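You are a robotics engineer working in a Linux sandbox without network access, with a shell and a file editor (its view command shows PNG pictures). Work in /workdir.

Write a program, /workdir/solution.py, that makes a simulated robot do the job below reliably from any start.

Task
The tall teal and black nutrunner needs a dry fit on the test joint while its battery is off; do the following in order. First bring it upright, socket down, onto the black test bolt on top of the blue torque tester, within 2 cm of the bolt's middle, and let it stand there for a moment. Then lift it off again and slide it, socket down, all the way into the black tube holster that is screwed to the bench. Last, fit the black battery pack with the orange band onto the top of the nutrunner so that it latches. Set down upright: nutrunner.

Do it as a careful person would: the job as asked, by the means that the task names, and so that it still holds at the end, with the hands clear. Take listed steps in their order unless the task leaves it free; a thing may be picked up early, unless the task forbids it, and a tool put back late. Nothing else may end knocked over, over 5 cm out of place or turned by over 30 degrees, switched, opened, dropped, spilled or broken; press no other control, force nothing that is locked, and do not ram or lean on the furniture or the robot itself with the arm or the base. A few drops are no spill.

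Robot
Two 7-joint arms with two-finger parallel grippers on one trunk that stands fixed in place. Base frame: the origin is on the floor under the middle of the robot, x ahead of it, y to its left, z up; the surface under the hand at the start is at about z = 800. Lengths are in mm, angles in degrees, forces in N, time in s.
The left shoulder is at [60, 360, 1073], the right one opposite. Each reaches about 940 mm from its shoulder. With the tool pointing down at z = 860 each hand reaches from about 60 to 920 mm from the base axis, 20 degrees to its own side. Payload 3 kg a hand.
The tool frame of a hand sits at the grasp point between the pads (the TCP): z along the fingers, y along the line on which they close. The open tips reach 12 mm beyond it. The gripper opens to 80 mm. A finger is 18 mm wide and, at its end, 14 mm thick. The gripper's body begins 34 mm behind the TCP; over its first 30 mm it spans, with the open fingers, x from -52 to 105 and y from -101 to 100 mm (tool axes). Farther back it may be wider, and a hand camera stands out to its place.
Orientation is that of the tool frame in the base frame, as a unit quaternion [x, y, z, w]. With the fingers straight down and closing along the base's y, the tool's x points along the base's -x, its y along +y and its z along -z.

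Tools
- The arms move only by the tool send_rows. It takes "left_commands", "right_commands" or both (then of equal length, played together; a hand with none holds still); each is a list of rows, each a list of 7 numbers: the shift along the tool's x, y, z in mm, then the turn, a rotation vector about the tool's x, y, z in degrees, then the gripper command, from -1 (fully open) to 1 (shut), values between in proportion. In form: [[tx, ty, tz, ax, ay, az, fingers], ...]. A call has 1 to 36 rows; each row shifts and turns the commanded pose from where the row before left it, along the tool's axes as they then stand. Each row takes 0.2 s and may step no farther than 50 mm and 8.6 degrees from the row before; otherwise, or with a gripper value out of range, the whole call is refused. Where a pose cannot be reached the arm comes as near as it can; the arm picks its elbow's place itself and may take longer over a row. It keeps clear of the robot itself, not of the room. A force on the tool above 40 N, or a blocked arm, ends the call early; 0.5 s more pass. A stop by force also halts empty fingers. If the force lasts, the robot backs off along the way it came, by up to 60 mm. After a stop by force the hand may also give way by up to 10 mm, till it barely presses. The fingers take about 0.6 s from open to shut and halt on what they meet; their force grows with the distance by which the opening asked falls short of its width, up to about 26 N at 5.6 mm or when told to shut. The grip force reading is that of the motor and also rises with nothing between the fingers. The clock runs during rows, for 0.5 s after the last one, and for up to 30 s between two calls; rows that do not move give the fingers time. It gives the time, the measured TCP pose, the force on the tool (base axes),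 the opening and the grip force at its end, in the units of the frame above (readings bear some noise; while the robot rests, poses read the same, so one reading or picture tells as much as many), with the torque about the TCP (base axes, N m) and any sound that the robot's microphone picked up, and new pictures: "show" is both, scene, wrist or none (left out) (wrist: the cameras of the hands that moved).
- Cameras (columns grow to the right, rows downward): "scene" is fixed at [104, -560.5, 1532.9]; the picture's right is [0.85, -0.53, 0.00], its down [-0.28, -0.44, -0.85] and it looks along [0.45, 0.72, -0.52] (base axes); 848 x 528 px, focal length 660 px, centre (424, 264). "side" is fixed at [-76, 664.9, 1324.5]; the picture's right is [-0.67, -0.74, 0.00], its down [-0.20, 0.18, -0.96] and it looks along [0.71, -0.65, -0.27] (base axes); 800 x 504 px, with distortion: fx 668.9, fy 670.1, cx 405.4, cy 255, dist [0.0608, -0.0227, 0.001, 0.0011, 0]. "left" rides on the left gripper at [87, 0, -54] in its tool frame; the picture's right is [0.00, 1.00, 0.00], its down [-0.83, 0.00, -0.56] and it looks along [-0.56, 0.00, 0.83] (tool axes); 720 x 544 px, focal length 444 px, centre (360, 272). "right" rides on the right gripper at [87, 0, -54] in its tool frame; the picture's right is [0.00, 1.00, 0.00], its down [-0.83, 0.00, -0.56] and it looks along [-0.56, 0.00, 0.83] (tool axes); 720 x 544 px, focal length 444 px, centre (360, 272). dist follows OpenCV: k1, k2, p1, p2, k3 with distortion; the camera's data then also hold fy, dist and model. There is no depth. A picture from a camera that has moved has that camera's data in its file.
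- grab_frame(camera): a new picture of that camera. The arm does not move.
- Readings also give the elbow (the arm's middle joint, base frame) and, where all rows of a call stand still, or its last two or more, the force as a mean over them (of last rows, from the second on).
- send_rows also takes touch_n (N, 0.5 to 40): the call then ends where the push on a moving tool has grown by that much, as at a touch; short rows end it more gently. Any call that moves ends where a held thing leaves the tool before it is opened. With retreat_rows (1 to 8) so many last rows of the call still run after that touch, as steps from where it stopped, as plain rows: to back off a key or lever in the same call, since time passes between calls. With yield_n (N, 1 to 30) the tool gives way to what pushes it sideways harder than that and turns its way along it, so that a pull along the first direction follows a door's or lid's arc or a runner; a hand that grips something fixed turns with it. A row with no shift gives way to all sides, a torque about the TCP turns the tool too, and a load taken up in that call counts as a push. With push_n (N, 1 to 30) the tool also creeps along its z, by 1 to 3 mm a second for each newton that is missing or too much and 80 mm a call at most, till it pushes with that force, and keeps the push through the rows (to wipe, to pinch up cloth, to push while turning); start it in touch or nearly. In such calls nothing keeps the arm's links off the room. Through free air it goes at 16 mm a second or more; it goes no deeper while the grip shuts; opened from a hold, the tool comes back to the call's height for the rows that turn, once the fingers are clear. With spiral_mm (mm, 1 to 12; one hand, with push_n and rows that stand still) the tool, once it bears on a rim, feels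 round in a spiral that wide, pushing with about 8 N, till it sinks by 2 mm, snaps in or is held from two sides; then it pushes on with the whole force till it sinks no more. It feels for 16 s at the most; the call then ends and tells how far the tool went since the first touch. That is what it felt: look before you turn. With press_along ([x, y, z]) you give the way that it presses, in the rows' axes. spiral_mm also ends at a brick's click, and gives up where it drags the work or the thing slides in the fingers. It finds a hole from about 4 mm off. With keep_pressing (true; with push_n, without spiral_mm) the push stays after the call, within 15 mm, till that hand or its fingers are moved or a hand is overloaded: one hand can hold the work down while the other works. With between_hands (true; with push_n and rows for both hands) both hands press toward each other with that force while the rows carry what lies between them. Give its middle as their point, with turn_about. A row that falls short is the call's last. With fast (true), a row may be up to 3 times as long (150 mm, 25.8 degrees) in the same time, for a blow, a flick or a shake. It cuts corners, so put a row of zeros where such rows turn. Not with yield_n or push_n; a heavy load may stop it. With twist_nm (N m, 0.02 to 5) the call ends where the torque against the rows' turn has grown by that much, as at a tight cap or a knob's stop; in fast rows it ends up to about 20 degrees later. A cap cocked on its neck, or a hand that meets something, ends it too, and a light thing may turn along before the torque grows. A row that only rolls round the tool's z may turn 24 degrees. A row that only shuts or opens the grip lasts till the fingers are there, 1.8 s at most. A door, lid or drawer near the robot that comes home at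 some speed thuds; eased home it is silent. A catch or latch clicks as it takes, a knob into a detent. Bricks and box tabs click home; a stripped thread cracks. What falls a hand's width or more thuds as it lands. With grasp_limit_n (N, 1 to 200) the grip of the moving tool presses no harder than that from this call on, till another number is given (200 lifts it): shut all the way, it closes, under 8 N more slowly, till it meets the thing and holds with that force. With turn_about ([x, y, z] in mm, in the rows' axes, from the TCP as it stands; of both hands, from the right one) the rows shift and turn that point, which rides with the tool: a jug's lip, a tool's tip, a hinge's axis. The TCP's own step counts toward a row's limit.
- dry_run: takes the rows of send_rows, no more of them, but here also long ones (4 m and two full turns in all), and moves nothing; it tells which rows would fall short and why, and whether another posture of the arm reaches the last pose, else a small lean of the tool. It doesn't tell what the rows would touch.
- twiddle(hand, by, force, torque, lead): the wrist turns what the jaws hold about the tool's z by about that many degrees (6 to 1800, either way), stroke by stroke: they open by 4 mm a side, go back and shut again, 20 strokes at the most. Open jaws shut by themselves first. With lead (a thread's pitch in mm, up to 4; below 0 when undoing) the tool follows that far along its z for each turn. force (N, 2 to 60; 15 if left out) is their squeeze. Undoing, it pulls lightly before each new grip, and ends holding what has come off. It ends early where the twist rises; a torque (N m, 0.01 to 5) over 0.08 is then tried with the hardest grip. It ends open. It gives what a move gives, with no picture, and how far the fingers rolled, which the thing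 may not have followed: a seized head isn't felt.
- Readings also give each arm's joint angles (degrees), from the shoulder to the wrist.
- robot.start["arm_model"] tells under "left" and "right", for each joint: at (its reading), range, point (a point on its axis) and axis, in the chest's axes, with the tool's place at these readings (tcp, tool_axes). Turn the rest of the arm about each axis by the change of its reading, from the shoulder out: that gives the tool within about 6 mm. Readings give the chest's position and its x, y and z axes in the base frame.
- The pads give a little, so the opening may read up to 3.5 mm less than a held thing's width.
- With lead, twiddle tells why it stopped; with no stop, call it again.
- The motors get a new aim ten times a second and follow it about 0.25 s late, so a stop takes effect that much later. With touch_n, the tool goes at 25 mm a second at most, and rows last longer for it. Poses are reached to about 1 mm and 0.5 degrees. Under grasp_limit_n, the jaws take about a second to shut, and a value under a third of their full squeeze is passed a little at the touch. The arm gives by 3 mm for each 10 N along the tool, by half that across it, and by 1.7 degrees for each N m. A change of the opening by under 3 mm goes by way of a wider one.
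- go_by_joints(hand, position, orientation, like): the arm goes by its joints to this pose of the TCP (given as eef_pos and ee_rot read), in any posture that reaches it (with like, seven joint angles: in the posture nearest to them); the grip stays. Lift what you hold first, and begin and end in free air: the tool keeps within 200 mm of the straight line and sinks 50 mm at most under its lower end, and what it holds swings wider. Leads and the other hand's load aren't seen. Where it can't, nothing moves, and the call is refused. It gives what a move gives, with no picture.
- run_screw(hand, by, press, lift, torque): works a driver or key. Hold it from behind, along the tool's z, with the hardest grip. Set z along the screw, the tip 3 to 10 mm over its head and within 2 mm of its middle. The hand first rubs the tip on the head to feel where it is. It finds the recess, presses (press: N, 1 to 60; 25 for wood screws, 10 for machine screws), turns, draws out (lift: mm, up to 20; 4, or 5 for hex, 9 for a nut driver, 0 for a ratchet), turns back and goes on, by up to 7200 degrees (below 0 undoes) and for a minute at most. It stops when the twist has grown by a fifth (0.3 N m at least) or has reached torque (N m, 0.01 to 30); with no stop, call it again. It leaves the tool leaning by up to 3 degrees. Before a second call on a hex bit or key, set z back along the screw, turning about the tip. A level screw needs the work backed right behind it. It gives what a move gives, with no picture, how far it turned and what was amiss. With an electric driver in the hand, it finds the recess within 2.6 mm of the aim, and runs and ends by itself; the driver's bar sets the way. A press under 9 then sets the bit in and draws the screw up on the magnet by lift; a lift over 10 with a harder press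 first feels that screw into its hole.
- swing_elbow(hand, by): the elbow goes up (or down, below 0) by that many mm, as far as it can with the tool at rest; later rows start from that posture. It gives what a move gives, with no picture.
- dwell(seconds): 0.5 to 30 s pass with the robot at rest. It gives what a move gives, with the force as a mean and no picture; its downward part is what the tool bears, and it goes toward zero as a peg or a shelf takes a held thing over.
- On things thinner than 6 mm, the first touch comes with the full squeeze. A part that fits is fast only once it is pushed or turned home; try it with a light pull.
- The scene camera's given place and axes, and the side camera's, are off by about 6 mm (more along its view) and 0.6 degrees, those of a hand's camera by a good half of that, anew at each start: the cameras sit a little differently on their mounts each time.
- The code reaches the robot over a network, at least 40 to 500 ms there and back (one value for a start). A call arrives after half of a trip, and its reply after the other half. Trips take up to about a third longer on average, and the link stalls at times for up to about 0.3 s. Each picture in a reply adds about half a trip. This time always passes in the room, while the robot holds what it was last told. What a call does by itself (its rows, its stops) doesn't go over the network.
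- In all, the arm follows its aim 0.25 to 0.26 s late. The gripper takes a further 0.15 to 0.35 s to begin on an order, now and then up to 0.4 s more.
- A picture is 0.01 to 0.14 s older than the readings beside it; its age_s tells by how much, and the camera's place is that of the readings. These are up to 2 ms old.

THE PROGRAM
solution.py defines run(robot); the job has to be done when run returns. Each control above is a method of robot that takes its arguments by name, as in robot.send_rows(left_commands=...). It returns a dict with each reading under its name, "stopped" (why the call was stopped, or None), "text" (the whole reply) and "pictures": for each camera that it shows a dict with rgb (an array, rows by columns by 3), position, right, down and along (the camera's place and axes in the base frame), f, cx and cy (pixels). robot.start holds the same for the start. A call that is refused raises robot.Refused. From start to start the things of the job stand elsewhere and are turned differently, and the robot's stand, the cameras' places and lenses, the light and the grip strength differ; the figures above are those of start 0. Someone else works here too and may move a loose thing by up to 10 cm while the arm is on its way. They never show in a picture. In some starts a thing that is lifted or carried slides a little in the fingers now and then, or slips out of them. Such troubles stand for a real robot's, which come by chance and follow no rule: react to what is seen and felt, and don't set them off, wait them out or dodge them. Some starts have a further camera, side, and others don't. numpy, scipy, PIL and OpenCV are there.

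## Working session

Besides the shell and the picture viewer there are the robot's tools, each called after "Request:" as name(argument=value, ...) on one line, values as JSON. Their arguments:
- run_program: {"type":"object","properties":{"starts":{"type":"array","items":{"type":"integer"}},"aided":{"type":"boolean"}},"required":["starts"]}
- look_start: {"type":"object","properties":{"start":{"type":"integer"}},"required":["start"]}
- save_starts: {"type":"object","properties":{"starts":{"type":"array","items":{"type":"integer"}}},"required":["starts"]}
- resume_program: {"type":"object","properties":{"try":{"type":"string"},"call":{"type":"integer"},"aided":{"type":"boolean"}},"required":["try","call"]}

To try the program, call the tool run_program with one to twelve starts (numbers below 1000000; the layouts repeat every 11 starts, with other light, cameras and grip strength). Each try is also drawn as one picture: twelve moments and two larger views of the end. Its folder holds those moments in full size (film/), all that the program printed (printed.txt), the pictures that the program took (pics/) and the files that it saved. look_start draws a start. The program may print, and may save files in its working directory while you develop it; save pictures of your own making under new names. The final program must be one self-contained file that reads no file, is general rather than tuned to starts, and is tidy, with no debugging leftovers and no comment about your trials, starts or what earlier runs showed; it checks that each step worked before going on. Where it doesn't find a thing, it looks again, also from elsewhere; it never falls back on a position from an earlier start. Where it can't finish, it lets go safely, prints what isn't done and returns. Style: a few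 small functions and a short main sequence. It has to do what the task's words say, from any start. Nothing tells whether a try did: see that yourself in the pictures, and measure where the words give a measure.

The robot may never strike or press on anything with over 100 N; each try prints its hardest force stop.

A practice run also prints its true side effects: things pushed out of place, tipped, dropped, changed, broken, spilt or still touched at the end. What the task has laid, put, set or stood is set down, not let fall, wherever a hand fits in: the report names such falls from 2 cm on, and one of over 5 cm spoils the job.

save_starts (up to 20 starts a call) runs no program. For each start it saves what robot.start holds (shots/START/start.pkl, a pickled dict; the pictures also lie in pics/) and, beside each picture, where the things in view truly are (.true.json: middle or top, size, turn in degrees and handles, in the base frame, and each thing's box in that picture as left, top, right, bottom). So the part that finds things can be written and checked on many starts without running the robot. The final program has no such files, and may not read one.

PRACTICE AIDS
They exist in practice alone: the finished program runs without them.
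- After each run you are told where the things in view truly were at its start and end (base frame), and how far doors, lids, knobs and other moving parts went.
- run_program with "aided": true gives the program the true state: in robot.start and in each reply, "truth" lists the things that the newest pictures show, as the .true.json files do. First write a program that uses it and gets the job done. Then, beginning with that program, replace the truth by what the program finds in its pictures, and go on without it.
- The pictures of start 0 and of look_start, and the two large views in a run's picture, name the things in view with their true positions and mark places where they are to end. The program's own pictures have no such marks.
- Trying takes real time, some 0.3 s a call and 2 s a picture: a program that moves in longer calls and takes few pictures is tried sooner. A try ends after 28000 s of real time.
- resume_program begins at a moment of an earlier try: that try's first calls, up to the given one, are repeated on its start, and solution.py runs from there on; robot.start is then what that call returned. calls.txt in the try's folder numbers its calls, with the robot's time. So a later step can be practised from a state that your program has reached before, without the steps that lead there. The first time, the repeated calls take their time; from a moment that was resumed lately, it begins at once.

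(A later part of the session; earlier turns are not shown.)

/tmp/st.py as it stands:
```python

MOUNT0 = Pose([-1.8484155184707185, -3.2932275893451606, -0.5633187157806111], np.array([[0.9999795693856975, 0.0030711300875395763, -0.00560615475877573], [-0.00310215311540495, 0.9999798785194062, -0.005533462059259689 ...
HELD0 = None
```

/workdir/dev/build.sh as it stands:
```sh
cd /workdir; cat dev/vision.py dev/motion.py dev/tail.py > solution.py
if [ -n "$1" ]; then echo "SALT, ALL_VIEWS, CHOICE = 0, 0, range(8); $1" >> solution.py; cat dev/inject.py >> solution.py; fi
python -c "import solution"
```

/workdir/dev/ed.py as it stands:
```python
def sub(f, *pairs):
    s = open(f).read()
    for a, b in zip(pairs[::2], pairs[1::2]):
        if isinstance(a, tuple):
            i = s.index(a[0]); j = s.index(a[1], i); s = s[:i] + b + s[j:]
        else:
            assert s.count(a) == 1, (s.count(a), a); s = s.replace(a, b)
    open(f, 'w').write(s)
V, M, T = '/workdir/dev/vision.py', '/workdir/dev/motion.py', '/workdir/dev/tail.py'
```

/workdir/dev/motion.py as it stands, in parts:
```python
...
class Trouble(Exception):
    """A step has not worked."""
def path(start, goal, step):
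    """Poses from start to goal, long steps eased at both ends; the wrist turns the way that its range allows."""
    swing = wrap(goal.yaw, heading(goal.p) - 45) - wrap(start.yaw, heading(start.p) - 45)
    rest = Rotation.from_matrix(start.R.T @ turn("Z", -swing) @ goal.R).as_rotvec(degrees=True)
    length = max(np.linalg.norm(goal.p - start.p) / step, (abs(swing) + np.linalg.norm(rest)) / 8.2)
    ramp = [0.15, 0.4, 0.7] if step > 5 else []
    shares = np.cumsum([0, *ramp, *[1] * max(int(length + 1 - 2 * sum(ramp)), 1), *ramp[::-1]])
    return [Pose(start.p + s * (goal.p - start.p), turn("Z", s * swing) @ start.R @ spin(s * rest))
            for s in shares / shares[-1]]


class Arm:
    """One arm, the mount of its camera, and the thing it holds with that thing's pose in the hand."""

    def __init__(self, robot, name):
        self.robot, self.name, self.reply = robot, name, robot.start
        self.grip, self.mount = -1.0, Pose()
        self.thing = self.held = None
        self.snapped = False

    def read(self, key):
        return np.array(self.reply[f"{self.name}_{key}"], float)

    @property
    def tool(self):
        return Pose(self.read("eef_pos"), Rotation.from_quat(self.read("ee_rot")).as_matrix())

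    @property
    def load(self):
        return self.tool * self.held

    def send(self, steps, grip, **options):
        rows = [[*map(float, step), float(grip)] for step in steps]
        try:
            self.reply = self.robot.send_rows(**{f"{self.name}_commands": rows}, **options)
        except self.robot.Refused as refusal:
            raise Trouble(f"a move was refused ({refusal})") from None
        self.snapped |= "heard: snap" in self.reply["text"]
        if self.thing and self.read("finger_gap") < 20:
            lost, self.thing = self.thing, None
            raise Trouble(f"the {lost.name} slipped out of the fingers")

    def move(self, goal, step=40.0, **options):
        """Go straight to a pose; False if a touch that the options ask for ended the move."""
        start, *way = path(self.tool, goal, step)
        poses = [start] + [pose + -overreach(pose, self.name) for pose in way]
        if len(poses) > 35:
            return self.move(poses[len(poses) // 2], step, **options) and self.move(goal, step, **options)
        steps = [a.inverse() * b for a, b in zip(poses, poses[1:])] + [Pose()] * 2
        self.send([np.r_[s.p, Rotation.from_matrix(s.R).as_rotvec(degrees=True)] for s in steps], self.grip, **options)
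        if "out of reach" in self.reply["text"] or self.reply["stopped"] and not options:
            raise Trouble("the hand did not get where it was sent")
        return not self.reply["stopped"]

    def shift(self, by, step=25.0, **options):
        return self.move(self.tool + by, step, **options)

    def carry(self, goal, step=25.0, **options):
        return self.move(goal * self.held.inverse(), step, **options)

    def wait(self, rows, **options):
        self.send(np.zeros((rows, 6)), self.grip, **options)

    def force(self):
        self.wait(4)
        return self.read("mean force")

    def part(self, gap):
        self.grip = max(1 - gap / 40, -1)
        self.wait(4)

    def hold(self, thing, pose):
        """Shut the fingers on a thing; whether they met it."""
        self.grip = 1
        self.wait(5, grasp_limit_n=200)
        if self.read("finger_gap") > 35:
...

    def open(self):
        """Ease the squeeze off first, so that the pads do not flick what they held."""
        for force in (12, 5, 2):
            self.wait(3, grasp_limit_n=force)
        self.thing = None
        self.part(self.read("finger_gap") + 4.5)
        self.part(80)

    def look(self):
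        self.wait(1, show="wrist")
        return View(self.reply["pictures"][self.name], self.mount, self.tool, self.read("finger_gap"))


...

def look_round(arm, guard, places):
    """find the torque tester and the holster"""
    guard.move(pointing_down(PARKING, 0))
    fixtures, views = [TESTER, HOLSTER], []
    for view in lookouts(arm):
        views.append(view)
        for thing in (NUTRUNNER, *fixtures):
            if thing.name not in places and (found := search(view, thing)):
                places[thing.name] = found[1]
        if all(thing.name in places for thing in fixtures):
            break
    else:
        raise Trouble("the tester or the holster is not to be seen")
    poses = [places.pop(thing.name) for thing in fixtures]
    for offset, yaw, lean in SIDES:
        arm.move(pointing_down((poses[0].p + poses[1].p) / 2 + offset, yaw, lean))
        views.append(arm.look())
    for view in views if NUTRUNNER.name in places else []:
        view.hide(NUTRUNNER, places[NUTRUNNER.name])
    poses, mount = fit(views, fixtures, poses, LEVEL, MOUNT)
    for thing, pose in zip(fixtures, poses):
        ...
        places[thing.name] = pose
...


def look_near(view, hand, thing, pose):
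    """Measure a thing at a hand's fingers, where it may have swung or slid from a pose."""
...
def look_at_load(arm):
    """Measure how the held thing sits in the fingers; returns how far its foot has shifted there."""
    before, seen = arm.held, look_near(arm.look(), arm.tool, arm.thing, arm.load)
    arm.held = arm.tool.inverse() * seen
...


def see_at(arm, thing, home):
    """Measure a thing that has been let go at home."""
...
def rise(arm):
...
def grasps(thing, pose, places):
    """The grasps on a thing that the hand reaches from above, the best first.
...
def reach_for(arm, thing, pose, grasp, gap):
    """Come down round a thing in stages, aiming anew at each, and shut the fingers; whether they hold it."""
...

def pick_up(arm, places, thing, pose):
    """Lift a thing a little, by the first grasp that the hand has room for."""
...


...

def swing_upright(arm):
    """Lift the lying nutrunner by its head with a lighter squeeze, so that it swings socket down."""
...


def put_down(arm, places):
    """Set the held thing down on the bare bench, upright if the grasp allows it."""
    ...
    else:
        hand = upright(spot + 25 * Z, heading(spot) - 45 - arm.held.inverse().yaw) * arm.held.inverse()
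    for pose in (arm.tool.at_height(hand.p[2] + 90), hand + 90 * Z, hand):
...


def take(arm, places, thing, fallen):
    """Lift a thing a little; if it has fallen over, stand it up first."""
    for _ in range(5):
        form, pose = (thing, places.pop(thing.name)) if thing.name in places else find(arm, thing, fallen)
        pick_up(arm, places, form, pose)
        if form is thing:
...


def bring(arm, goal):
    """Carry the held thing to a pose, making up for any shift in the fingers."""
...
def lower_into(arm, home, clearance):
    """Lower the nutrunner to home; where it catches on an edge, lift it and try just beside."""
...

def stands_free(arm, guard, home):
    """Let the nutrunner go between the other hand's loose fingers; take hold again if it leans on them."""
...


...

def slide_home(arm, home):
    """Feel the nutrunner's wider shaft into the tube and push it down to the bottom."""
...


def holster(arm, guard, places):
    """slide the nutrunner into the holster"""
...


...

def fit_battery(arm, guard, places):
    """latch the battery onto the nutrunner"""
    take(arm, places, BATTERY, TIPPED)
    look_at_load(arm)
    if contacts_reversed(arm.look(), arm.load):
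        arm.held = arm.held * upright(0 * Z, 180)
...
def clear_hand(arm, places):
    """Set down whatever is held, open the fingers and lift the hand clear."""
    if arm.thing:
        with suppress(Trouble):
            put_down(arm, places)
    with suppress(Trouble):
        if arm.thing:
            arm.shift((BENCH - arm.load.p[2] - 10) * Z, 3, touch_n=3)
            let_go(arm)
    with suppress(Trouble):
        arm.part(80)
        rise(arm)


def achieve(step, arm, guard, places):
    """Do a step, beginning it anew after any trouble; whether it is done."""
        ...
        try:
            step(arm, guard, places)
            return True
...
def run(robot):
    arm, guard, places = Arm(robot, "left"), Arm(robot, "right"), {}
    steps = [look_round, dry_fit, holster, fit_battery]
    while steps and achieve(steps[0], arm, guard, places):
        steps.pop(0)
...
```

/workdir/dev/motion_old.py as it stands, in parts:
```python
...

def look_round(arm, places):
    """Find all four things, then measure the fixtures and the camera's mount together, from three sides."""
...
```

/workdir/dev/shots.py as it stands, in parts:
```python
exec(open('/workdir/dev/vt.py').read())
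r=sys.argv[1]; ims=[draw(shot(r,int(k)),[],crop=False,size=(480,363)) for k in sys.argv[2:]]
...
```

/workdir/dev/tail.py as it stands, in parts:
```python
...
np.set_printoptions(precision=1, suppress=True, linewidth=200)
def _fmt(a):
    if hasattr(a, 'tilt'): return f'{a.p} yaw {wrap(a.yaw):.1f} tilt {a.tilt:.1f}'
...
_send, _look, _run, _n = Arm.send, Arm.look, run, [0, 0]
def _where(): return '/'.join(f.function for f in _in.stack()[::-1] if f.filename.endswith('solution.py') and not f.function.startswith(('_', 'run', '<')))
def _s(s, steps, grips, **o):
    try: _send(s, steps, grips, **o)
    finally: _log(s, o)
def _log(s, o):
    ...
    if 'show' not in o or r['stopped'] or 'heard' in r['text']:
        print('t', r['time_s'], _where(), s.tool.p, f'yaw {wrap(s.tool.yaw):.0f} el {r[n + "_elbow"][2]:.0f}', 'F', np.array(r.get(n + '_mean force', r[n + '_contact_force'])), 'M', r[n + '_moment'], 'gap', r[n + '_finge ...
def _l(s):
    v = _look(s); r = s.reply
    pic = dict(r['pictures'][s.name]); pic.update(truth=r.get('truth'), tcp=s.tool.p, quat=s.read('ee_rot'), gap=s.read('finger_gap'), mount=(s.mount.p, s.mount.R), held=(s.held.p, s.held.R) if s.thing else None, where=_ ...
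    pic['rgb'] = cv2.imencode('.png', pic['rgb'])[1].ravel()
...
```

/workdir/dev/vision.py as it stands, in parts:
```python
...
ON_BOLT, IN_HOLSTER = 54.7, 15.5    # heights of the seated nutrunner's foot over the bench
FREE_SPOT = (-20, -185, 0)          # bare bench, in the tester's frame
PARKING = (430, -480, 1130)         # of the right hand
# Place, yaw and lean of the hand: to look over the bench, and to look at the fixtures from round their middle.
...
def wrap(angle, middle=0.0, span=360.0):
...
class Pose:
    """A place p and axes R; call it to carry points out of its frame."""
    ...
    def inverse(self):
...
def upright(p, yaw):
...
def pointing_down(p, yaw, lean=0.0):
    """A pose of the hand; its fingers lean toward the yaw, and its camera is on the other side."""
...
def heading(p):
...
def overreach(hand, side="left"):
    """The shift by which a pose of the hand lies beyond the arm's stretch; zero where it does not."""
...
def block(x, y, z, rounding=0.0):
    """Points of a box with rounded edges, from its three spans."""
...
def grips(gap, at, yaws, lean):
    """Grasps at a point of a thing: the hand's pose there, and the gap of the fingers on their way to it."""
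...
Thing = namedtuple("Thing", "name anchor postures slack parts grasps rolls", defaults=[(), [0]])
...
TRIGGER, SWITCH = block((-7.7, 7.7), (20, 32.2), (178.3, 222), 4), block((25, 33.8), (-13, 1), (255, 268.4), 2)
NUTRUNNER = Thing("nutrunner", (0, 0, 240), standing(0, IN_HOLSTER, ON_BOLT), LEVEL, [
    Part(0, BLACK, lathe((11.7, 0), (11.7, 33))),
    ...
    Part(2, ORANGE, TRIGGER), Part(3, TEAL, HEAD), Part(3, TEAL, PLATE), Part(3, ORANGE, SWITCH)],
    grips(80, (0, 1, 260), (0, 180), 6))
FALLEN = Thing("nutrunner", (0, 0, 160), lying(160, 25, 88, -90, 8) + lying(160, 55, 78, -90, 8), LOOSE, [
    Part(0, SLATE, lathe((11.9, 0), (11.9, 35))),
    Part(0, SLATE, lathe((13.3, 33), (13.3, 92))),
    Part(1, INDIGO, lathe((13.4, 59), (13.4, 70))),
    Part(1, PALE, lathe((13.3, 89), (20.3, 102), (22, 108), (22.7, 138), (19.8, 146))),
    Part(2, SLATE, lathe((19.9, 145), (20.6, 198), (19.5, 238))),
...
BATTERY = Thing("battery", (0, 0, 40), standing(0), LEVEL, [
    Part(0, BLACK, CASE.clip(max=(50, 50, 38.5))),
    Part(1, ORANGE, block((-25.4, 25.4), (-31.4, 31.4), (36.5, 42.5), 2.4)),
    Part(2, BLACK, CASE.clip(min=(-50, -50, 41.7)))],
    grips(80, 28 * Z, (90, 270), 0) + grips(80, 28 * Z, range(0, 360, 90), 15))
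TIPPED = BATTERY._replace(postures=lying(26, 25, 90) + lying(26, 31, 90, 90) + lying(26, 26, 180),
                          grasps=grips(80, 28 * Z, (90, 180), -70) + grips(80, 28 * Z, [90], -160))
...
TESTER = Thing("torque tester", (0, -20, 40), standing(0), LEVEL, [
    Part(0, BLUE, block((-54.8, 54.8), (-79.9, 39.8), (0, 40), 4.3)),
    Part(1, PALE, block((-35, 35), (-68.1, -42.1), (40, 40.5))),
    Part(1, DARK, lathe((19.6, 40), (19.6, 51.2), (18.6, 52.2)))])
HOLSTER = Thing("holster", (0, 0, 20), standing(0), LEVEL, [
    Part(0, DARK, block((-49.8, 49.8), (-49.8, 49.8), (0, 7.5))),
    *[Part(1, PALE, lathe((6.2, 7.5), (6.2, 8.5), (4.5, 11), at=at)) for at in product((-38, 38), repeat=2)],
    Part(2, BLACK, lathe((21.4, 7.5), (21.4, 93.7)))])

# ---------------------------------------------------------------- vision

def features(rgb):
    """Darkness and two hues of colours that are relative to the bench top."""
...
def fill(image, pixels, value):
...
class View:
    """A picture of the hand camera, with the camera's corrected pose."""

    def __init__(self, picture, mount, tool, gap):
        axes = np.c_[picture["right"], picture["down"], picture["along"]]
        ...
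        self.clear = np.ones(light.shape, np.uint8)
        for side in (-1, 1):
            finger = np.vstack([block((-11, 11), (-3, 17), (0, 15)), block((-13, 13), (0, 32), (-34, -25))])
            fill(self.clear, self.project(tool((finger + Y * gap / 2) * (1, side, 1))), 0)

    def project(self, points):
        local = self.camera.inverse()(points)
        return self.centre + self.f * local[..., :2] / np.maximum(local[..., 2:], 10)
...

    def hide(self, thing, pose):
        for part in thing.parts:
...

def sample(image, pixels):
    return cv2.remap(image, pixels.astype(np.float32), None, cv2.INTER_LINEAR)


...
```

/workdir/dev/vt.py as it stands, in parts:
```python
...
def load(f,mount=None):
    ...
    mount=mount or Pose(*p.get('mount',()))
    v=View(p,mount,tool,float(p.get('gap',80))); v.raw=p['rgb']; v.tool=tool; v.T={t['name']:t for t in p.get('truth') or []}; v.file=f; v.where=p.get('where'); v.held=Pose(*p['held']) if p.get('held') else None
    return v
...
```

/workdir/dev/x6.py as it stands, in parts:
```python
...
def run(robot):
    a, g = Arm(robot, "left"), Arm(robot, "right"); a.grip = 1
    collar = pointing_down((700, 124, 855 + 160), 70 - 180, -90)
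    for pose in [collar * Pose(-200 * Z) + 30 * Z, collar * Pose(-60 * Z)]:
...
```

View /workdir/pics/a.png

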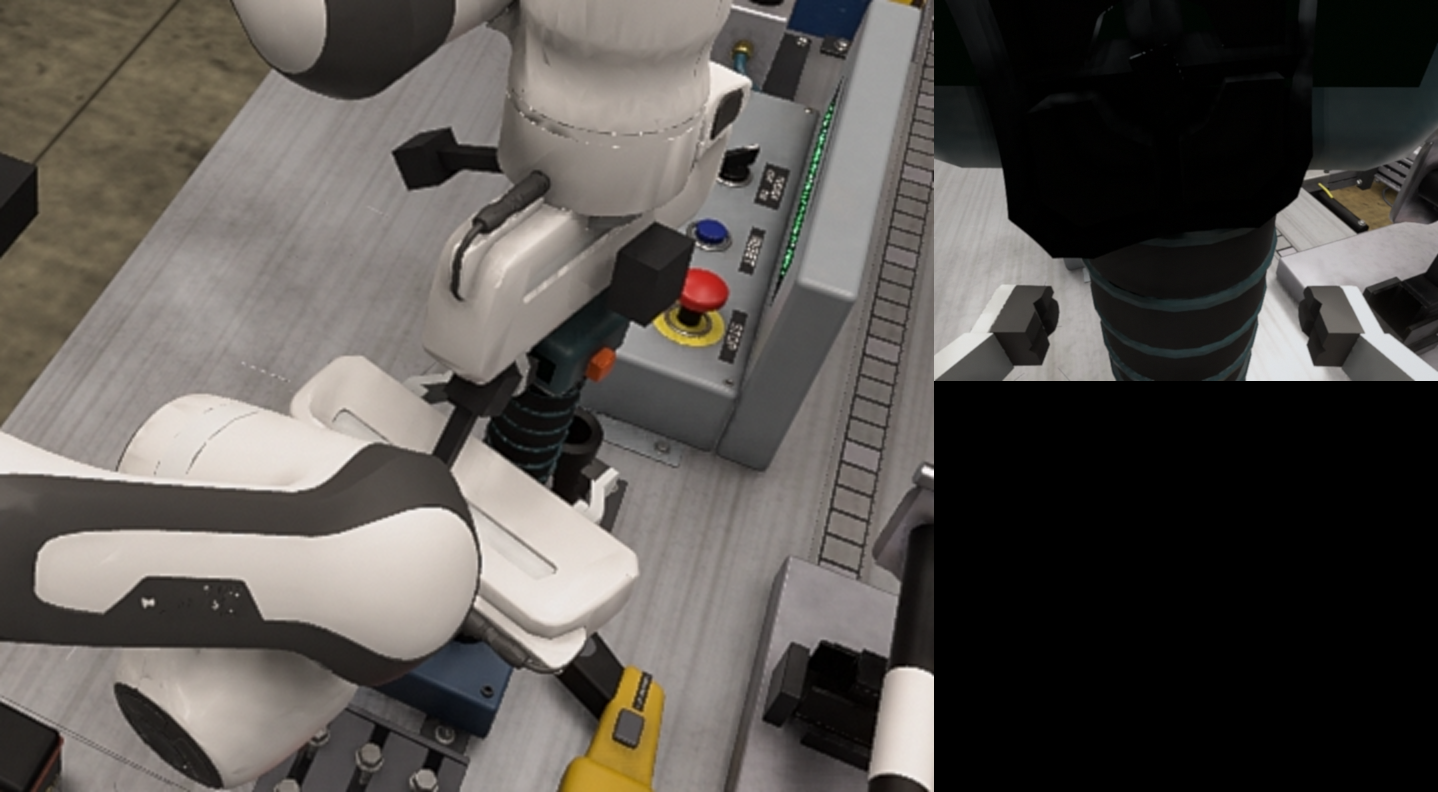

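```bash
cd /workdir; sed -i 's/855 + 160), 70 - 180, -90)/855 + 175), 70, 90)/' dev/x6.py; cat dev/vision.py dev/motion.py /tmp/st.py dev/x6.py dev/tail.py > solution.py
```

```text
(no output)
```

Request:
resume_program(try="031_start1", call=61, aided=true)

```text
start 1: the program ran to its end; ended at 183 s after 8 calls; force stops 0; side effects: nutrunner is still touched; picture: runs/037_start1/film.png
truly, at the start (base frame, mm): cordless nutrunner middle [606.0, 155.0, 940.0], turned -34.0 degrees; torque tester middle [680.0, 125.0, 826.0], turned -90.0 degrees; tool holster top [720.0, 270.0, 812.0], turned -90.0 degrees; direction switch middle [627.0, 134.0, 1062.0], slid to 0.0 (shut 0.0, open 12.0); nutrunner trigger middle [621.0, 177.0, 1000.0], slid to -0.0 (shut 0.0, open 6.0)
truly, at the end (base frame, mm): cordless nutrunner middle [700.0, 125.0, 995.0], turned -20.0 degrees; torque tester middle [680.0, 125.0, 826.0], turned -90.0 degrees; tool holster top [720.0, 270.0, 812.0], turned -90.0 degrees; direction switch middle [726.0, 110.0, 1117.0], slid to 0.0 (shut 0.0, open 12.0); nutrunner trigger middle [710.0, 151.0, 1055.0], slid to -0.0 (shut 0.0, open 6.0); scanner trigger middle [815.0, 102.0, 834.0], slid to -0.0 (shut 0.0, open 4.0); flange bolt middle [715.0, 5.0, 826.0], turned 48.0 degrees; flange bolt middle [680.0, 5.0, 826.0], turned -21.0 degrees; flange bolt middle [645.0, 5.0, 826.0], turned -90.0 degrees; barcode scanner middle [803.0, 94.0, 821.0], turned -90.0 degrees; flange bolt middle [715.0, -40.0, 826.0], turned 71.0 degrees; flange bolt middle [680.0, -40.0, 826.0], turned 2.0 degrees; flange bolt middle [645.0, -40.0, 826.0], turned -67.0 degrees; bolt tray middle [680.0, -40.0, 818.0], turned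 -90.0 degrees; flange bolt middle [680.0, -85.0, 826.0], turned 25.0 degrees; flange bolt middle [645.0, -85.0, 826.0], turned -44.0 degrees
truly, parts that move: direction switch slides from 0 (shut) to 12 (open) mm: 0 at the start, 0 to 0 on the way, 0 at the end; nutrunner trigger slides from 0 (shut) to 6 (open) mm: -0 at the start, -0 to -0 on the way, -0 at the end; scanner trigger slides from 0 (shut) to 4 (open) mm: -0 at the start, -0 to -0 on the way, -0 at the end
                                                                                                                                                                                                                                                                                                                                                                                                                                                                                                                                                                                                                                                                                                                                                                                                                                                                                                                                                                                                                                                                                                                                                                                                                                                                                                                                                                                                                                                                                                                                                                                                                                                                                                                                                                                                                                                                                                                                                                                             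                                                                                                                                                                                                                                                                                                                                                                                                                                                                                                                                                                                              RETURNED
```

```bash
cd /workdir; cut -c1-420 runs/037*/printed.txt | grep -v "^ *$";python - <<'E'
import cv2,numpy as np,glob
a=cv2.imread(sorted(glob.glob('runs/037*/pics/*scene.png'))[-1]); b=cv2.imread(sorted(glob.glob('runs/037*/pics/*right.png'))[-1])
h,w=a.shape[:2]; c=cv2.resize(a[int(h*.25):,int(w*.45):],None,fx=2,fy=2,interpolation=cv2.INTER_CUBIC)
b=cv2.resize(b,None,fx=.7,fy=.7); b=np.vstack([b,np.zeros((c.shape[0]-b.shape[0],b.shape[1],3),np.uint8)])
cv2.imwrite('pics/a.png',np.hstack([c,b]))
E
```

```text
t 166.2 move [ 631.8  -64.2 1059.5] yaw 70 el 1362 F [-0.1 -0.3  0.1] M [0.02, -0.01, 0.0] gap 80.0 0.1  
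[   8.7   13.     6.3  125.4  116.7   66.9 -144.4]
t 169.4 move [ 680.3   68.5 1031.6] yaw 70 el 1308 F [-0.3 -0.1  0. ] M [0.0, 0.01, -0.02] gap 80.0 0.1  
[  17.4   29.8   10.7  104.   123.5   55.2 -146.5]
t 172.9 move [ 699.1  122.8 1030.1] yaw 70 el 1276 F [-0.2 -0.  -0.3] M [0.02, 0.03, -0.02] gap 80.0 0.0  
t 175.2 shift/move [ 698.7  123.  1040.1] yaw 70 el 1282 F [-0.1  0.1  0.2] M [0.01, -0.02, 0.01] gap 80.0 0.1  
t 177.6 shift/move [ 699.3  123.1 1050.5] yaw 70 el 1284 F [-0.2  0.3  0.1] M [-0.02, 0.03, 0.0] gap 80.0 0.1  
t 179.9 shift/move [ 699.4  123.4 1059.5] yaw 70 el 1288 F [-0.1  0.1  0.1] M [0.01, 0.03, -0.02] gap 80.0 0.0  
t 182.1 shift/move [ 699.4  123.  1069.8] yaw 70 el 1294 F [-0.9  0.6 -0.4] M [0.05, 0.01, 0.01] gap 80.0 0.0 STOP ["stopped in row 7 (right hand): the force on the tool changed by as much as was asked (hand on the other arm); the commanded pose now lies on the row's line, as far along as the tool got"]
[  21.6   33.3   11.7   92.7  123.1   47.2 -141.9]
```

View /workdir/pics/a.png

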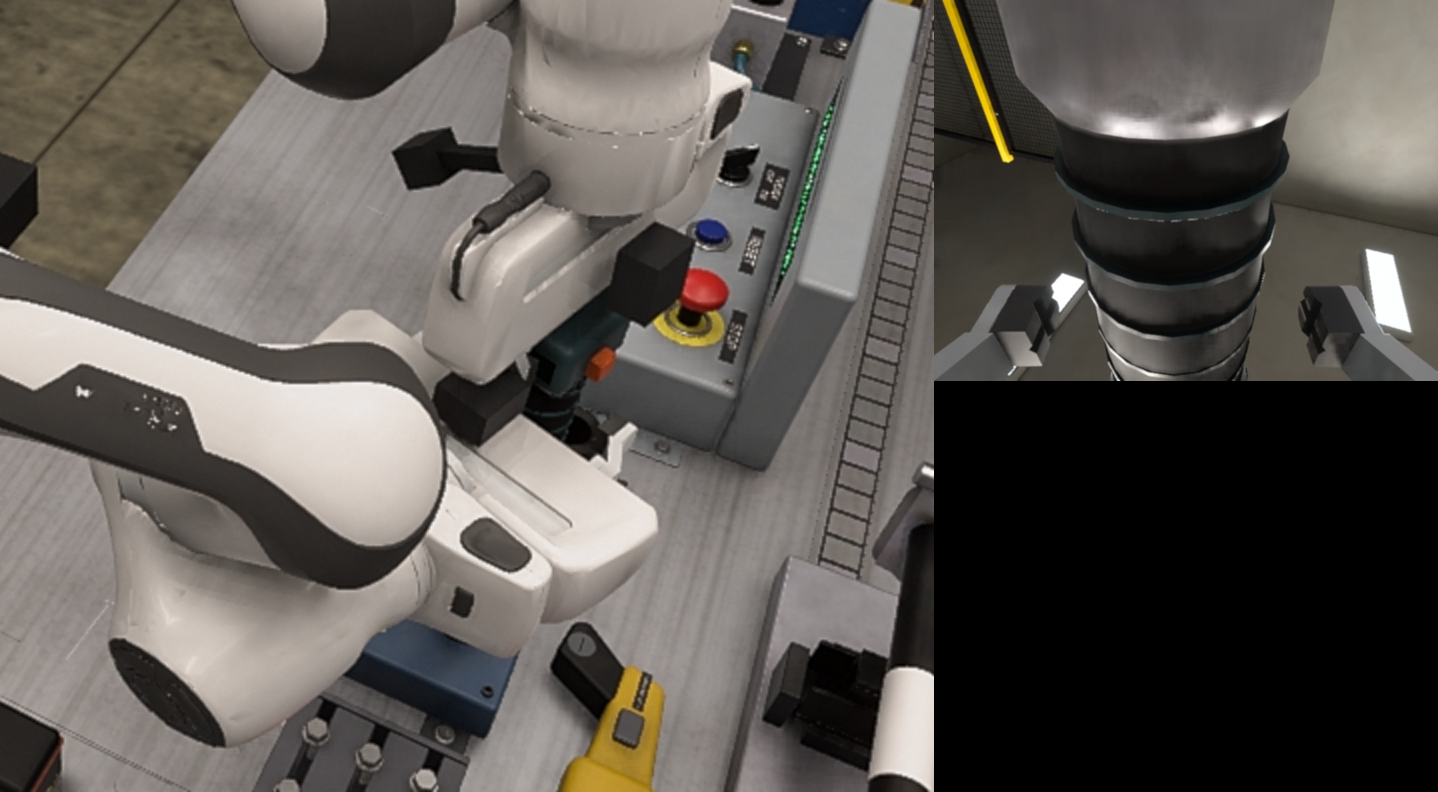

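```bash
cd /workdir; cp dev/motion.py dev/motion_v3.py; cp dev/vision.py dev/vision_v3.py; python - <<'E'
exec(open('/workdir/dev/ed.py').read())
sub(V,
'PARKING = ','CARRY_YAW = -25                     # of the nutrunner, with its trigger away from the right hand\nPARKING = ',
'grips(80, (0, 1, 260), (0, 180), 6))','[(HEAD_GRASP, 80)])',
'NUTRUNNER = Thing(','''# The left hand holds it by the head; the right one makes a loose collar round the handle.
HEAD_GRASP, COLLAR = pointing_down((0, 1, 260), 0, 6), pointing_down(190 * Z, 90, 90)
NUTRUNNER = Thing(''',
'def __init__(self, picture, mount, tool, gap):','def __init__(self, picture, mount, tool):',
('        for side in (-1, 1):\n            finger','\n    def project'),'',
('    def hide(self','\n\ndef sample'),'''    def hide(self, points):
        fill(self.clear, self.project(points), 0)
''',
'''

# ---------------------------------------------------------------- vision''','''FINGER = np.vstack([block((-11, 11), (-3, 17), (0, 15)), block((-13, 13), (0, 32), (-34, -25))])


# ---------------------------------------------------------------- vision''')
sub(M,
('class Arm:','    def shift('),'''class Arm:
    """One arm, the mount of its camera, and the thing it holds with that thing's pose in the hand.

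    With a station, a pose on the other arm's load, the hand goes along with that load.
    """

    def __init__(self, robot, name):
        self.robot, self.name, self.reply = robot, name, robot.start
        self.grip, self.mount = -1.0, Pose()
        self.other = self.station = self.thing = self.held = None
        self.snapped = False

    def read(self, key):
        return np.array(self.reply[f"{self.name}_{key}"], float)

    @property
    def tool(self):
        return Pose(self.read("eef_pos"), Rotation.from_quat(self.read("ee_rot")).as_matrix())

    @property
    def load(self):
        return self.tool * self.held

    def finger(self, side):
        return self.tool((FINGER + Y * self.read("finger_gap") / 2) * (1, side, 1))

    def rows(self, way, rests):
        """The commands that lead the hand through some poses and then let it rest."""
        poses = [self.tool] + [pose + -overreach(pose, self.name) for pose in way]
        steps = [a.inverse() * b for a, b in zip(poses, poses[1:])] + [Pose()] * rests
        rows = [np.r_[s.p, Rotation.from_matrix(s.R).as_rotvec(degrees=True), self.grip].tolist() for s in steps]
        return {f"{self.name}_commands": rows}

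    def send(self, way, rests, **options):
        commands = self.rows(way, rests)
        if way and self.thing and self.other.station:
            commands |= self.other.rows([pose * self.held * self.other.station for pose in way], rests)
        try:
            self.reply = self.other.reply = self.robot.send_rows(**commands, **options)
        except self.robot.Refused as refusal:
            raise Trouble(f"a move was refused ({refusal})") from None
        self.snapped |= "heard: snap" in self.reply["text"]
        if self.thing and self.read("finger_gap") < 20:
            lost, self.thing = self.thing, None
            raise Trouble(f"the {lost.name} slipped out of the {self.name} hand")

    def move(self, goal, step=40.0, **options):
        """Go straight to a pose; False if a touch that the options ask for ended the move."""
        way = path(self.tool, goal, step)
        if len(way) > 34:
            return self.move(way[len(way) // 2], step, **options) and self.move(goal, step, **options)
        self.send(way, 2, **options)
        if "out of reach" in self.reply["text"] or self.reply["stopped"] and not options:
            raise Trouble(f"the {self.name} hand did not get where it was sent")
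        return not self.reply["stopped"]

''',
'np.cumsum([0, *ramp,','np.cumsum([*ramp,',
'self.send(np.zeros((rows, 6)), self.grip, **options)','self.send([], rows, **options)',
'''    def open(self):''','''    def open(self, gap):''','''4.5)
        self.part(80)''','''4.5)
        self.part(gap)''',
'''        return View(self.reply["pictures"][self.name], self.mount, self.tool, self.read("finger_gap"))
''','''        view = View(self.reply["pictures"][self.name], self.mount, self.tool)
        for finger in [self.finger(-1), self.finger(1)] + [self.other.finger(1)] * bool(self.station or self.other.station):
            view.hide(finger)
        return view
''',
'def look_round(arm, guard, places):','def look_round(arm, places):',
'    guard.move(pointing_down(PARKING, 0))\n    fixtures','    arm.other.move(pointing_down(PARKING, 0))\n    fixtures',
'''    for view in views if NUTRUNNER.name in places else []:
        view.hide(NUTRUNNER, places[NUTRUNNER.name])
''','''    if NUTRUNNER.name in places:
        for view, part in product(views, NUTRUNNER.parts):
            view.hide(places[NUTRUNNER.name](part.points * (1.15, 1.15, 1)))
''',
'look_near(arm.look(), arm.tool, arm.thing, arm.load)','look_near(left.look(), arm.tool, arm.thing, arm.load)',
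'    before, seen = arm.held,','    left = arm if arm.name == "left" else arm.other\n    before, seen = arm.held,',
('def pick_up(','def swing_upright'),'''def take_hold(arm, places, thing, pose):
    """Grip a thing by the first grasp that the hand has room for."""
    for grasp, gap in grasps(thing, pose, places):
        if reach_for(arm, thing, pose, grasp, gap):
            return
        arm.part(gap)
        rise(arm)
    raise Trouble(f"the {thing.name} could not be grasped")


def let_go(arm, gap=80):
    """Give the held thing's weight to what is under it, and open gently."""
    for _ in range(6):
        if arm.force()[2] > -2:
            break
        arm.shift(-0.8 * Z, 1)
    arm.open(gap)


''',
'heading(spot) - 45 - arm.held.inverse().yaw)','CARRY_YAW if arm.other.station else -60 - arm.held.inverse().yaw)',
'"""Lift a thing a little; if it has fallen over, stand it up first."""','"""Grip a thing; if it has fallen over, stand it up first."""',
'        pick_up(arm, places, form, pose)','        take_hold(arm, places, form, pose)',
('def stands_free(','def slide_home'),'''def post_guard(arm):
    """Turn the gripped nutrunner where it stands, and put the other hand's fingers loosely under its head."""
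    guard = arm.other
    if abs(wrap(arm.load.yaw - CARRY_YAW)) > 5:
        arm.carry(upright(arm.load.p, CARRY_YAW))
    look_at_load(arm)
    collar = arm.load * COLLAR
    for pose in (collar * Pose(-160 * Z) + 20 * Z, collar * Pose(-60 * Z)):
        guard.move(pose, 25)
    guard.station = COLLAR
    guard.move(collar, 8)
    guard.part(46)


def withdraw(guard):
    guard.station = None
    guard.part(80)
    guard.shift(-150 * guard.tool.R[:, 2], 15)
    guard.move(pointing_down(PARKING, 0), 25)


def catch(arm, places):
    """Shut the guard's fingers on the nutrunner that has dropped into them, and stand it on the bench."""
    guard = arm.other
    if guard.hold(NUTRUNNER, guard.tool * COLLAR.inverse() + -25 * Z):
        guard.station, arm.station = None, HEAD_GRASP + 60 * Z
        try:
            arm.shift(25 * Z, 8)
            arm.part(80)
            look_at_load(guard)
            put_down(guard, places)
        finally:
            guard.station, arm.station = COLLAR, None


def stands_free(arm, home):
    """Let the nutrunner go between the guard's loose fingers; take hold again if it leans on them."""
    arm.other.part(58)
    let_go(arm, 74)
    pose = see_at(arm, NUTRUNNER, home)
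    if pose.tilt > 0.7:
        arm.shift(arm.tool.R[:, 0] * (arm.tool.inverse() * pose)(HEAD_GRASP.p)[0], 3)
        arm.hold(NUTRUNNER, pose)
    return not arm.thing


def stand_on_bolt(arm, home):
    """Seat the nutrunner on the bolt, anew till it stands there by itself."""
    for _ in range(6):
        lower_into(arm, home, 12)
        if stands_free(arm, home):
            return
        look_at_load(arm)
        arm.carry(Pose(arm.load.p, home.R), 3)
        arm.other.part(46)
        arm.shift(20 * Z, 8)
    raise Trouble("the nutrunner will not stand on the bolt")


def dry_fit(arm, places):
    """stand the nutrunner on the test bolt"""
    home = upright(places[TESTER.name](ON_BOLT * Z), CARRY_YAW)
    take(arm, places, NUTRUNNER, FALLEN)
    post_guard(arm)
    rise(arm)
    bring(arm, home + 45 * Z)
    stand_on_bolt(arm, home)
    withdraw(arm.other)
    rise(arm)
    arm.robot.dwell(seconds=3)
    places[NUTRUNNER.name] = see_at(arm, NUTRUNNER, home)


''',
('def holster(','    slide_home(arm'),'''def holster(arm, places):
    """slide the nutrunner into the holster"""
    home = upright(places[HOLSTER.name](IN_HOLSTER * Z), CARRY_YAW)
    take(arm, places, NUTRUNNER, FALLEN)
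    post_guard(arm)
    rise(arm)
    look_at_load(arm)
    bring(arm, home * Pose((0, -50, 92)))
    lower_into(arm, home + 44 * Z, 44)
    withdraw(arm.other)
''',
'def fit_battery(arm, guard, places):','def fit_battery(arm, places):',
'    take(arm, places, BATTERY, TIPPED)\n','    take(arm, places, BATTERY, TIPPED)\n    arm.shift(25 * Z, 8)\n',
'''    if arm.thing:
        with suppress(Trouble):
            put_down(arm, places)
''','''    with suppress(Trouble):
        if arm.thing:
            put_down(arm, places)
        elif arm.other.station:
            catch(arm, places)
    with suppress(Trouble):
        if arm.other.station:
            withdraw(arm.other)
''',
'def achieve(step, arm, guard, places):','def achieve(step, arm, places):','step(arm, guard, places)','step(arm, places)',
'    steps = [look_round','    arm.other, guard.other = guard, arm\n    steps = [look_round','steps[0], arm, guard, places','steps[0], arm, places')
sub(T,
'''def _s(s, steps, grips, **o):
    try: _send(s, steps, grips, **o)''','''def _s(s, way, rests, **o):
    if s.reply['time_s'] > TMAX: raise SystemError('dev time limit')
    try: _send(s, way, rests, **o)''',
"'STOP' if r['stopped'] else '', extra or '')","'STOP' if r['stopped'] else '', extra or '', f\"| other F {s.other.read('contact_force')} gap {s.other.read('finger_gap')}\" if s.other.station else '')",
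"where=_where())","where=_where(), clear=np.packbits(v.clear))",
"def _fmt(a):","TMAX = 900\ndef _fmt(a):")
sub('/workdir/dev/vt.py',"v=View(p,mount,tool,float(p.get('gap',80))); ","v=View(p,mount,tool); [v.hide(tool((FINGER+Y*float(p.get('gap',80))/2)*(1,s,1))) for s in (-1,1)]; v.clear=np.unpackbits(p['clear']).reshape(544,720) if 'clear' in p else v.clear; ")
E
sh dev/build.sh
```

```text
(no output)
```

Request:
run_program(starts=[3,6,15], aided=true)

```text
start 3: the program ran to its end; ended at 519 s after 205 calls; force stops 0; side effects: none; picture: runs/038_start3/film.png
truly, at the start (base frame, mm): cordless nutrunner middle [489.0, 30.0, 940.0], turned 113.0 degrees; torque tester middle [730.0, 75.0, 826.0], turned -90.0 degrees; tool holster top [770.0, 220.0, 812.0], turned -90.0 degrees; direction switch middle [483.0, 59.0, 1062.0], slid to 0.0 (shut 0.0, open 12.0); nutrunner trigger middle [464.0, 19.0, 1000.0], slid to -0.0 (shut 0.0, open 6.0); pallet switch middle [725.0, 405.0, 882.0], turned to 0.0 degrees (shut 0.0, open 90.0); slide switch middle [725.0, 495.0, 882.0], turned to 0.0 degrees (shut 0.0, open 90.0); emergency stop button middle [820.0, 390.0, 898.0], slid to 0.0 (shut 0.0, open 8.0)
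truly, at the end (base frame, mm): cordless nutrunner middle [770.0, 222.0, 955.0], turned -25.0 degrees; torque tester middle [730.0, 75.0, 826.0], turned -90.0 degrees; tool holster top [770.0, 220.0, 812.0], turned -90.0 degrees; battery pack middle [771.0, 224.0, 1121.0], turned -25.0 degrees; direction switch middle [795.0, 206.0, 1078.0], slid to 0.0 (shut 0.0, open 12.0); nutrunner trigger middle [782.0, 247.0, 1015.0], slid to -0.0 (shut 0.0, open 6.0); pallet switch middle [725.0, 405.0, 882.0], turned to 0.0 degrees (shut 0.0, open 90.0); emergency stop button middle [820.0, 390.0, 898.0], slid to 0.0 (shut 0.0, open 8.0); test bolt middle [750.0, 75.0, 856.0], turned to 0.0 degrees (shut 0.0, open 790.0); left nest clamp middle [755.0, -319.0, 882.0], turned to 0.0 degrees (shut 0.0, open 100.0)
truly, parts that move: direction switch slides from 0 (shut) to 12 (open) mm: 0 at the start, 0 to 0.2 on the way, 0 at the end; nutrunner trigger slides from 0 (shut) to 6 (open) mm: -0 at the start, -0 to -0 on the way, -0 at the end; pallet switch turns from 0 (shut) to 90 (open) degrees: 0 at the start, 0 to 0 on the way, 0 at the end; slide switch turns from 0 (shut) to 90 (open) degrees: 0 at the start, 0 to 0 on the way, 0 at the end; emergency stop button slides from 0 (shut) to 8 (open) mm: 0 at the start, 0 to 0 on the way, 0 at the end; left nest clamp turns from 0 (shut) to 100 (open) degrees: 0 at the start, 0 to 0 on the way, 0 at the end; test bolt turns from 0 (shut) to 790 (open) degrees: 0 at the start, 0 to 0 on the way, 0 at the end; scanner trigger slides from 0 (shut) to 4 (open) mm: -0 at the start, -0 to -0 on the way, -0 at the end
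                                                                                                                                                                                                                                                                                                                                                                                                                                                                                                                                                                                                                                                                                                                                                                                                                                                                                                                                                                                                                                                                                                                                                                                                                                                                                                                                                                                                                                                                                                                                                                                                                                                                                                                                                                                                                                                                                                                                                                                                                                                                                                                                                                                                                                                                                                                                                                                                                                                                                                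                                                                                           RETURNED

start 6: the program ran to its end; ended at 905 s after 269 calls; force stops 0; side effects: bolt was pushed out of place; nutrunner was dropped, not set down; picture: runs/038_start6/film.png
truly, at the start (base frame, mm): cordless nutrunner middle [490.0, -26.0, 940.0], turned 139.0 degrees; torque tester middle [680.0, 25.0, 826.0], turned -90.0 degrees; tool holster top [720.0, 170.0, 812.0], turned -90.0 degrees; direction switch middle [471.0, -2.0, 1062.0], slid to 0.0 (shut 0.0, open 12.0); nutrunner trigger middle [472.0, -47.0, 1000.0], slid to -0.0 (shut 0.0, open 6.0); pallet switch middle [675.0, 355.0, 882.0], turned to 0.0 degrees (shut 0.0, open 90.0); test bolt middle [700.0, 25.0, 856.0], turned to 0.0 degrees (shut 0.0, open 790.0)
truly, at the end (base frame, mm): cordless nutrunner middle [507.0, 157.0, 824.0], turned 86.0 degrees; torque tester middle [680.0, 25.0, 826.0], turned -90.0 degrees; tool holster top [720.0, 170.0, 812.0], turned -90.0 degrees; nutrunner trigger middle [560.0, 194.0, 835.0], slid to -0.0 (shut 0.0, open 6.0); direction switch middle [626.0, 193.0, 806.0], slid to 11.1 (shut 0.0, open 12.0); test bolt middle [700.0, 25.0, 856.0], turned to 0.0 degrees (shut 0.0, open 790.0); pallet switch middle [675.0, 355.0, 882.0], turned to 0.0 degrees (shut 0.0, open 90.0); emergency stop button middle [770.0, 340.0, 898.0], slid to 0.0 (shut 0.0, open 8.0); slide switch middle [675.0, 445.0, 882.0], turned to 0.0 degrees (shut 0.0, open 90.0); flange bolt middle [680.0, -95.0, 826.0], turned -21.0 degrees; flange bolt middle [644.0, -128.0, 826.0], turned -159.0 degrees; flange bolt middle [715.0, -95.0, 826.0], turned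 48.0 degrees; left nest clamp middle [705.0, -370.0, 882.0], turned to 0.0 degrees (shut 0.0, open 100.0); scanner trigger middle [815.0, 2.0, 834.0], slid to -0.0 (shut 0.0, open 4.0); flange bolt middle [645.0, -148.0, 826.0], turned -68.0 degrees; flange bolt middle [680.0, -140.0, 826.0], turned 2.0 degrees
truly, parts that move: direction switch slides from 0 (shut) to 12 (open) mm: 0 at the start, 0 to 11.1 on the way, 11.1 at the end; nutrunner trigger slides from 0 (shut) to 6 (open) mm: -0 at the start, -0 to -0 on the way, -0 at the end; pallet switch turns from 0 (shut) to 90 (open) degrees: 0 at the start, 0 to 0 on the way, 0 at the end; test bolt turns from 0 (shut) to 790 (open) degrees: 0 at the start, 0 to 0 on the way, 0 at the end; left nest clamp turns from 0 (shut) to 100 (open) degrees: 0 at the start, 0 to 0 on the way, 0 at the end; emergency stop button slides from 0 (shut) to 8 (open) mm: 0 at the start, 0 to 0 on the way, 0 at the end; scanner trigger slides from 0 (shut) to 4 (open) mm: -0 at the start, -0 to -0 on the way, -0 at the end; slide switch turns from 0 (shut) to 90 (open) degrees: 0 at the start, 0 to 0 on the way, 0 at the end
                                                                                                                                                                                                                                                                                                                                                                                                                                                                                                                                                                                                                                                                                                                                                                                                                                                                                                                                                                                                                                                                                                                                                                                                                                                            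                                                                                                                                                                                                                                                                                                                                                                                                                                                                                                                                                                                                                                                                                                                                                                                                                                                                                                                                                                                                                                                                                                                                                                                                                                                                                                    CRASH SystemError('dev time limit')

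start 15: the program ran to its end; ended at 914 s after 296 calls; force stops 1, the hardest at 40 N; side effects: none; picture: runs/038_start15/film.png
truly, at the start (base frame, mm): cordless nutrunner middle [399.0, 296.0, 940.0], turned -179.0 degrees; torque tester middle [680.0, 125.0, 826.0], turned -90.0 degrees; tool holster top [720.0, 270.0, 812.0], turned -90.0 degrees; direction switch middle [369.0, 301.0, 1062.0], slid to 0.0 (shut 0.0, open 12.0); nutrunner trigger middle [399.0, 269.0, 1000.0], slid to -0.0 (shut 0.0, open 6.0); flange bolt middle [645.0, -40.0, 826.0], turned -67.0 degrees; flange bolt middle [645.0, -85.0, 826.0], turned -44.0 degrees; flange bolt middle [645.0, 5.0, 826.0], turned -90.0 degrees; battery pack middle [480.0, -100.0, 826.0], turned -90.0 degrees; flange bolt middle [680.0, -40.0, 826.0], turned 2.0 degrees; flange bolt middle [680.0, -85.0, 826.0], turned 25.0 degrees; flange bolt middle [680.0, 5.0, 826.0], turned -21.0 degrees
truly, at the end (base frame, mm): cordless nutrunner middle [514.0, 117.0, 825.0], turned 2.0 degrees; torque tester middle [680.0, 125.0, 826.0], turned -90.0 degrees; tool holster top [720.0, 270.0, 812.0], turned -90.0 degrees; battery pack middle [480.0, -100.0, 826.0], turned -90.0 degrees; direction switch middle [540.0, 240.0, 828.0], slid to 11.9 (shut 0.0, open 12.0); flange bolt middle [645.0, 5.0, 826.0], turned -90.0 degrees; flange bolt middle [645.0, -40.0, 826.0], turned -67.0 degrees; test bolt middle [700.0, 125.0, 856.0], turned to 0.0 degrees (shut 0.0, open 790.0); flange bolt middle [645.0, -85.0, 826.0], turned -44.0 degrees; flange bolt middle [680.0, 5.0, 826.0], turned -21.0 degrees; flange bolt middle [680.0, -40.0, 826.0], turned 2.0 degrees; bolt tray middle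 [680.0, -40.0, 818.0], turned -90.0 degrees; flange bolt middle [680.0, -85.0, 826.0], turned 25.0 degrees; flange bolt middle [715.0, 5.0, 826.0], turned 48.0 degrees; alignment pin middle [645.0, -165.0, 827.0], turned -90.0 degrees; flange bolt middle [715.0, -40.0, 826.0], turned 71.0 degrees
truly, parts that move: direction switch slides from 0 (shut) to 12 (open) mm: 0 at the start, 0 to 11.9 on the way, 11.9 at the end; nutrunner trigger slides from 0 (shut) to 6 (open) mm: -0 at the start, -0 to 4.9 on the way, 4.9 at the end; left nest clamp turns from 0 (shut) to 100 (open) degrees: 0 at the start, 0 to 0 on the way, 0 at the end; test bolt turns from 0 (shut) to 790 (open) degrees: 0 at the start, 0 to 0 on the way, 0 at the end; pallet switch turns from 0 (shut) to 90 (open) degrees: 0 at the start, 0 to 0 on the way, 0 at the end; emergency stop button slides from 0 (shut) to 8 (open) mm: 0 at the start, 0 to 0 on the way, 0 at the end; scanner trigger slides from 0 (shut) to 4 (open) mm: -0 at the start, -0 to -0 on the way, -0 at the end
                                                                                                                                                                                                                                                                                                                                                                                                                                                                                                                                                                                                                                                                                                                                                                                                                                                                                                                                                                                                                                                                                                                                                                                                                                                                                                                                                                                 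                                                                                                                                                                                                                                                                                                                                                                                                                                                                                                                                                                                                                                                                                                                                                                                                                                                                                                                                                                                                                                                                                                                                                                               CRASH SystemError('dev time limit')
```

```bash
cd /workdir; python dev/brief.py 038
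```

```text
== 038_start3 RETURNED ['518.9'] hold62 SLIP dry_fit/bring/carry/move [93s #6] N slipped out of the left hand. down hold61 p6 p6 p6 p6 p0 hold61 p-1 p1 hold49 SNAP
== 038_start6 CRASH SystemError('dev time limit') ['905.0'] hold62 p0 hold62 [198s #15] left hand did not get where it was sent. touch308 hold39 down hold65 swing SLIP holster/take/put_down/move [503s #27] left hand did not get where it was sent. hold39 down touch706 hold39 SLIP holster/take/put_down/move [768s #38] N slipped out of the left hand. hold61 swing SLIP holster/take/put_down/move [860s #43] N slipped out of the left hand.
== 038_start15 CRASH SystemError('dev time limit') ['913.7'] hold62 [73s #6] right hand did not get where it was sent. down hold62 [173s #11] right hand did not get where it was sent. down hold61 [273s #17] right hand did not get where it was sent. SLIP clear_hand/put_down/move hold39 down hold39 down hold39 SLIP dry_fit/take/put_down/move [581s #29] N slipped out of the left hand. touch652 touch692 touch731 [767s #42] left hand did not get where it was sent. hold39 SLIP dry_fit/take/put_down/let_g down
```

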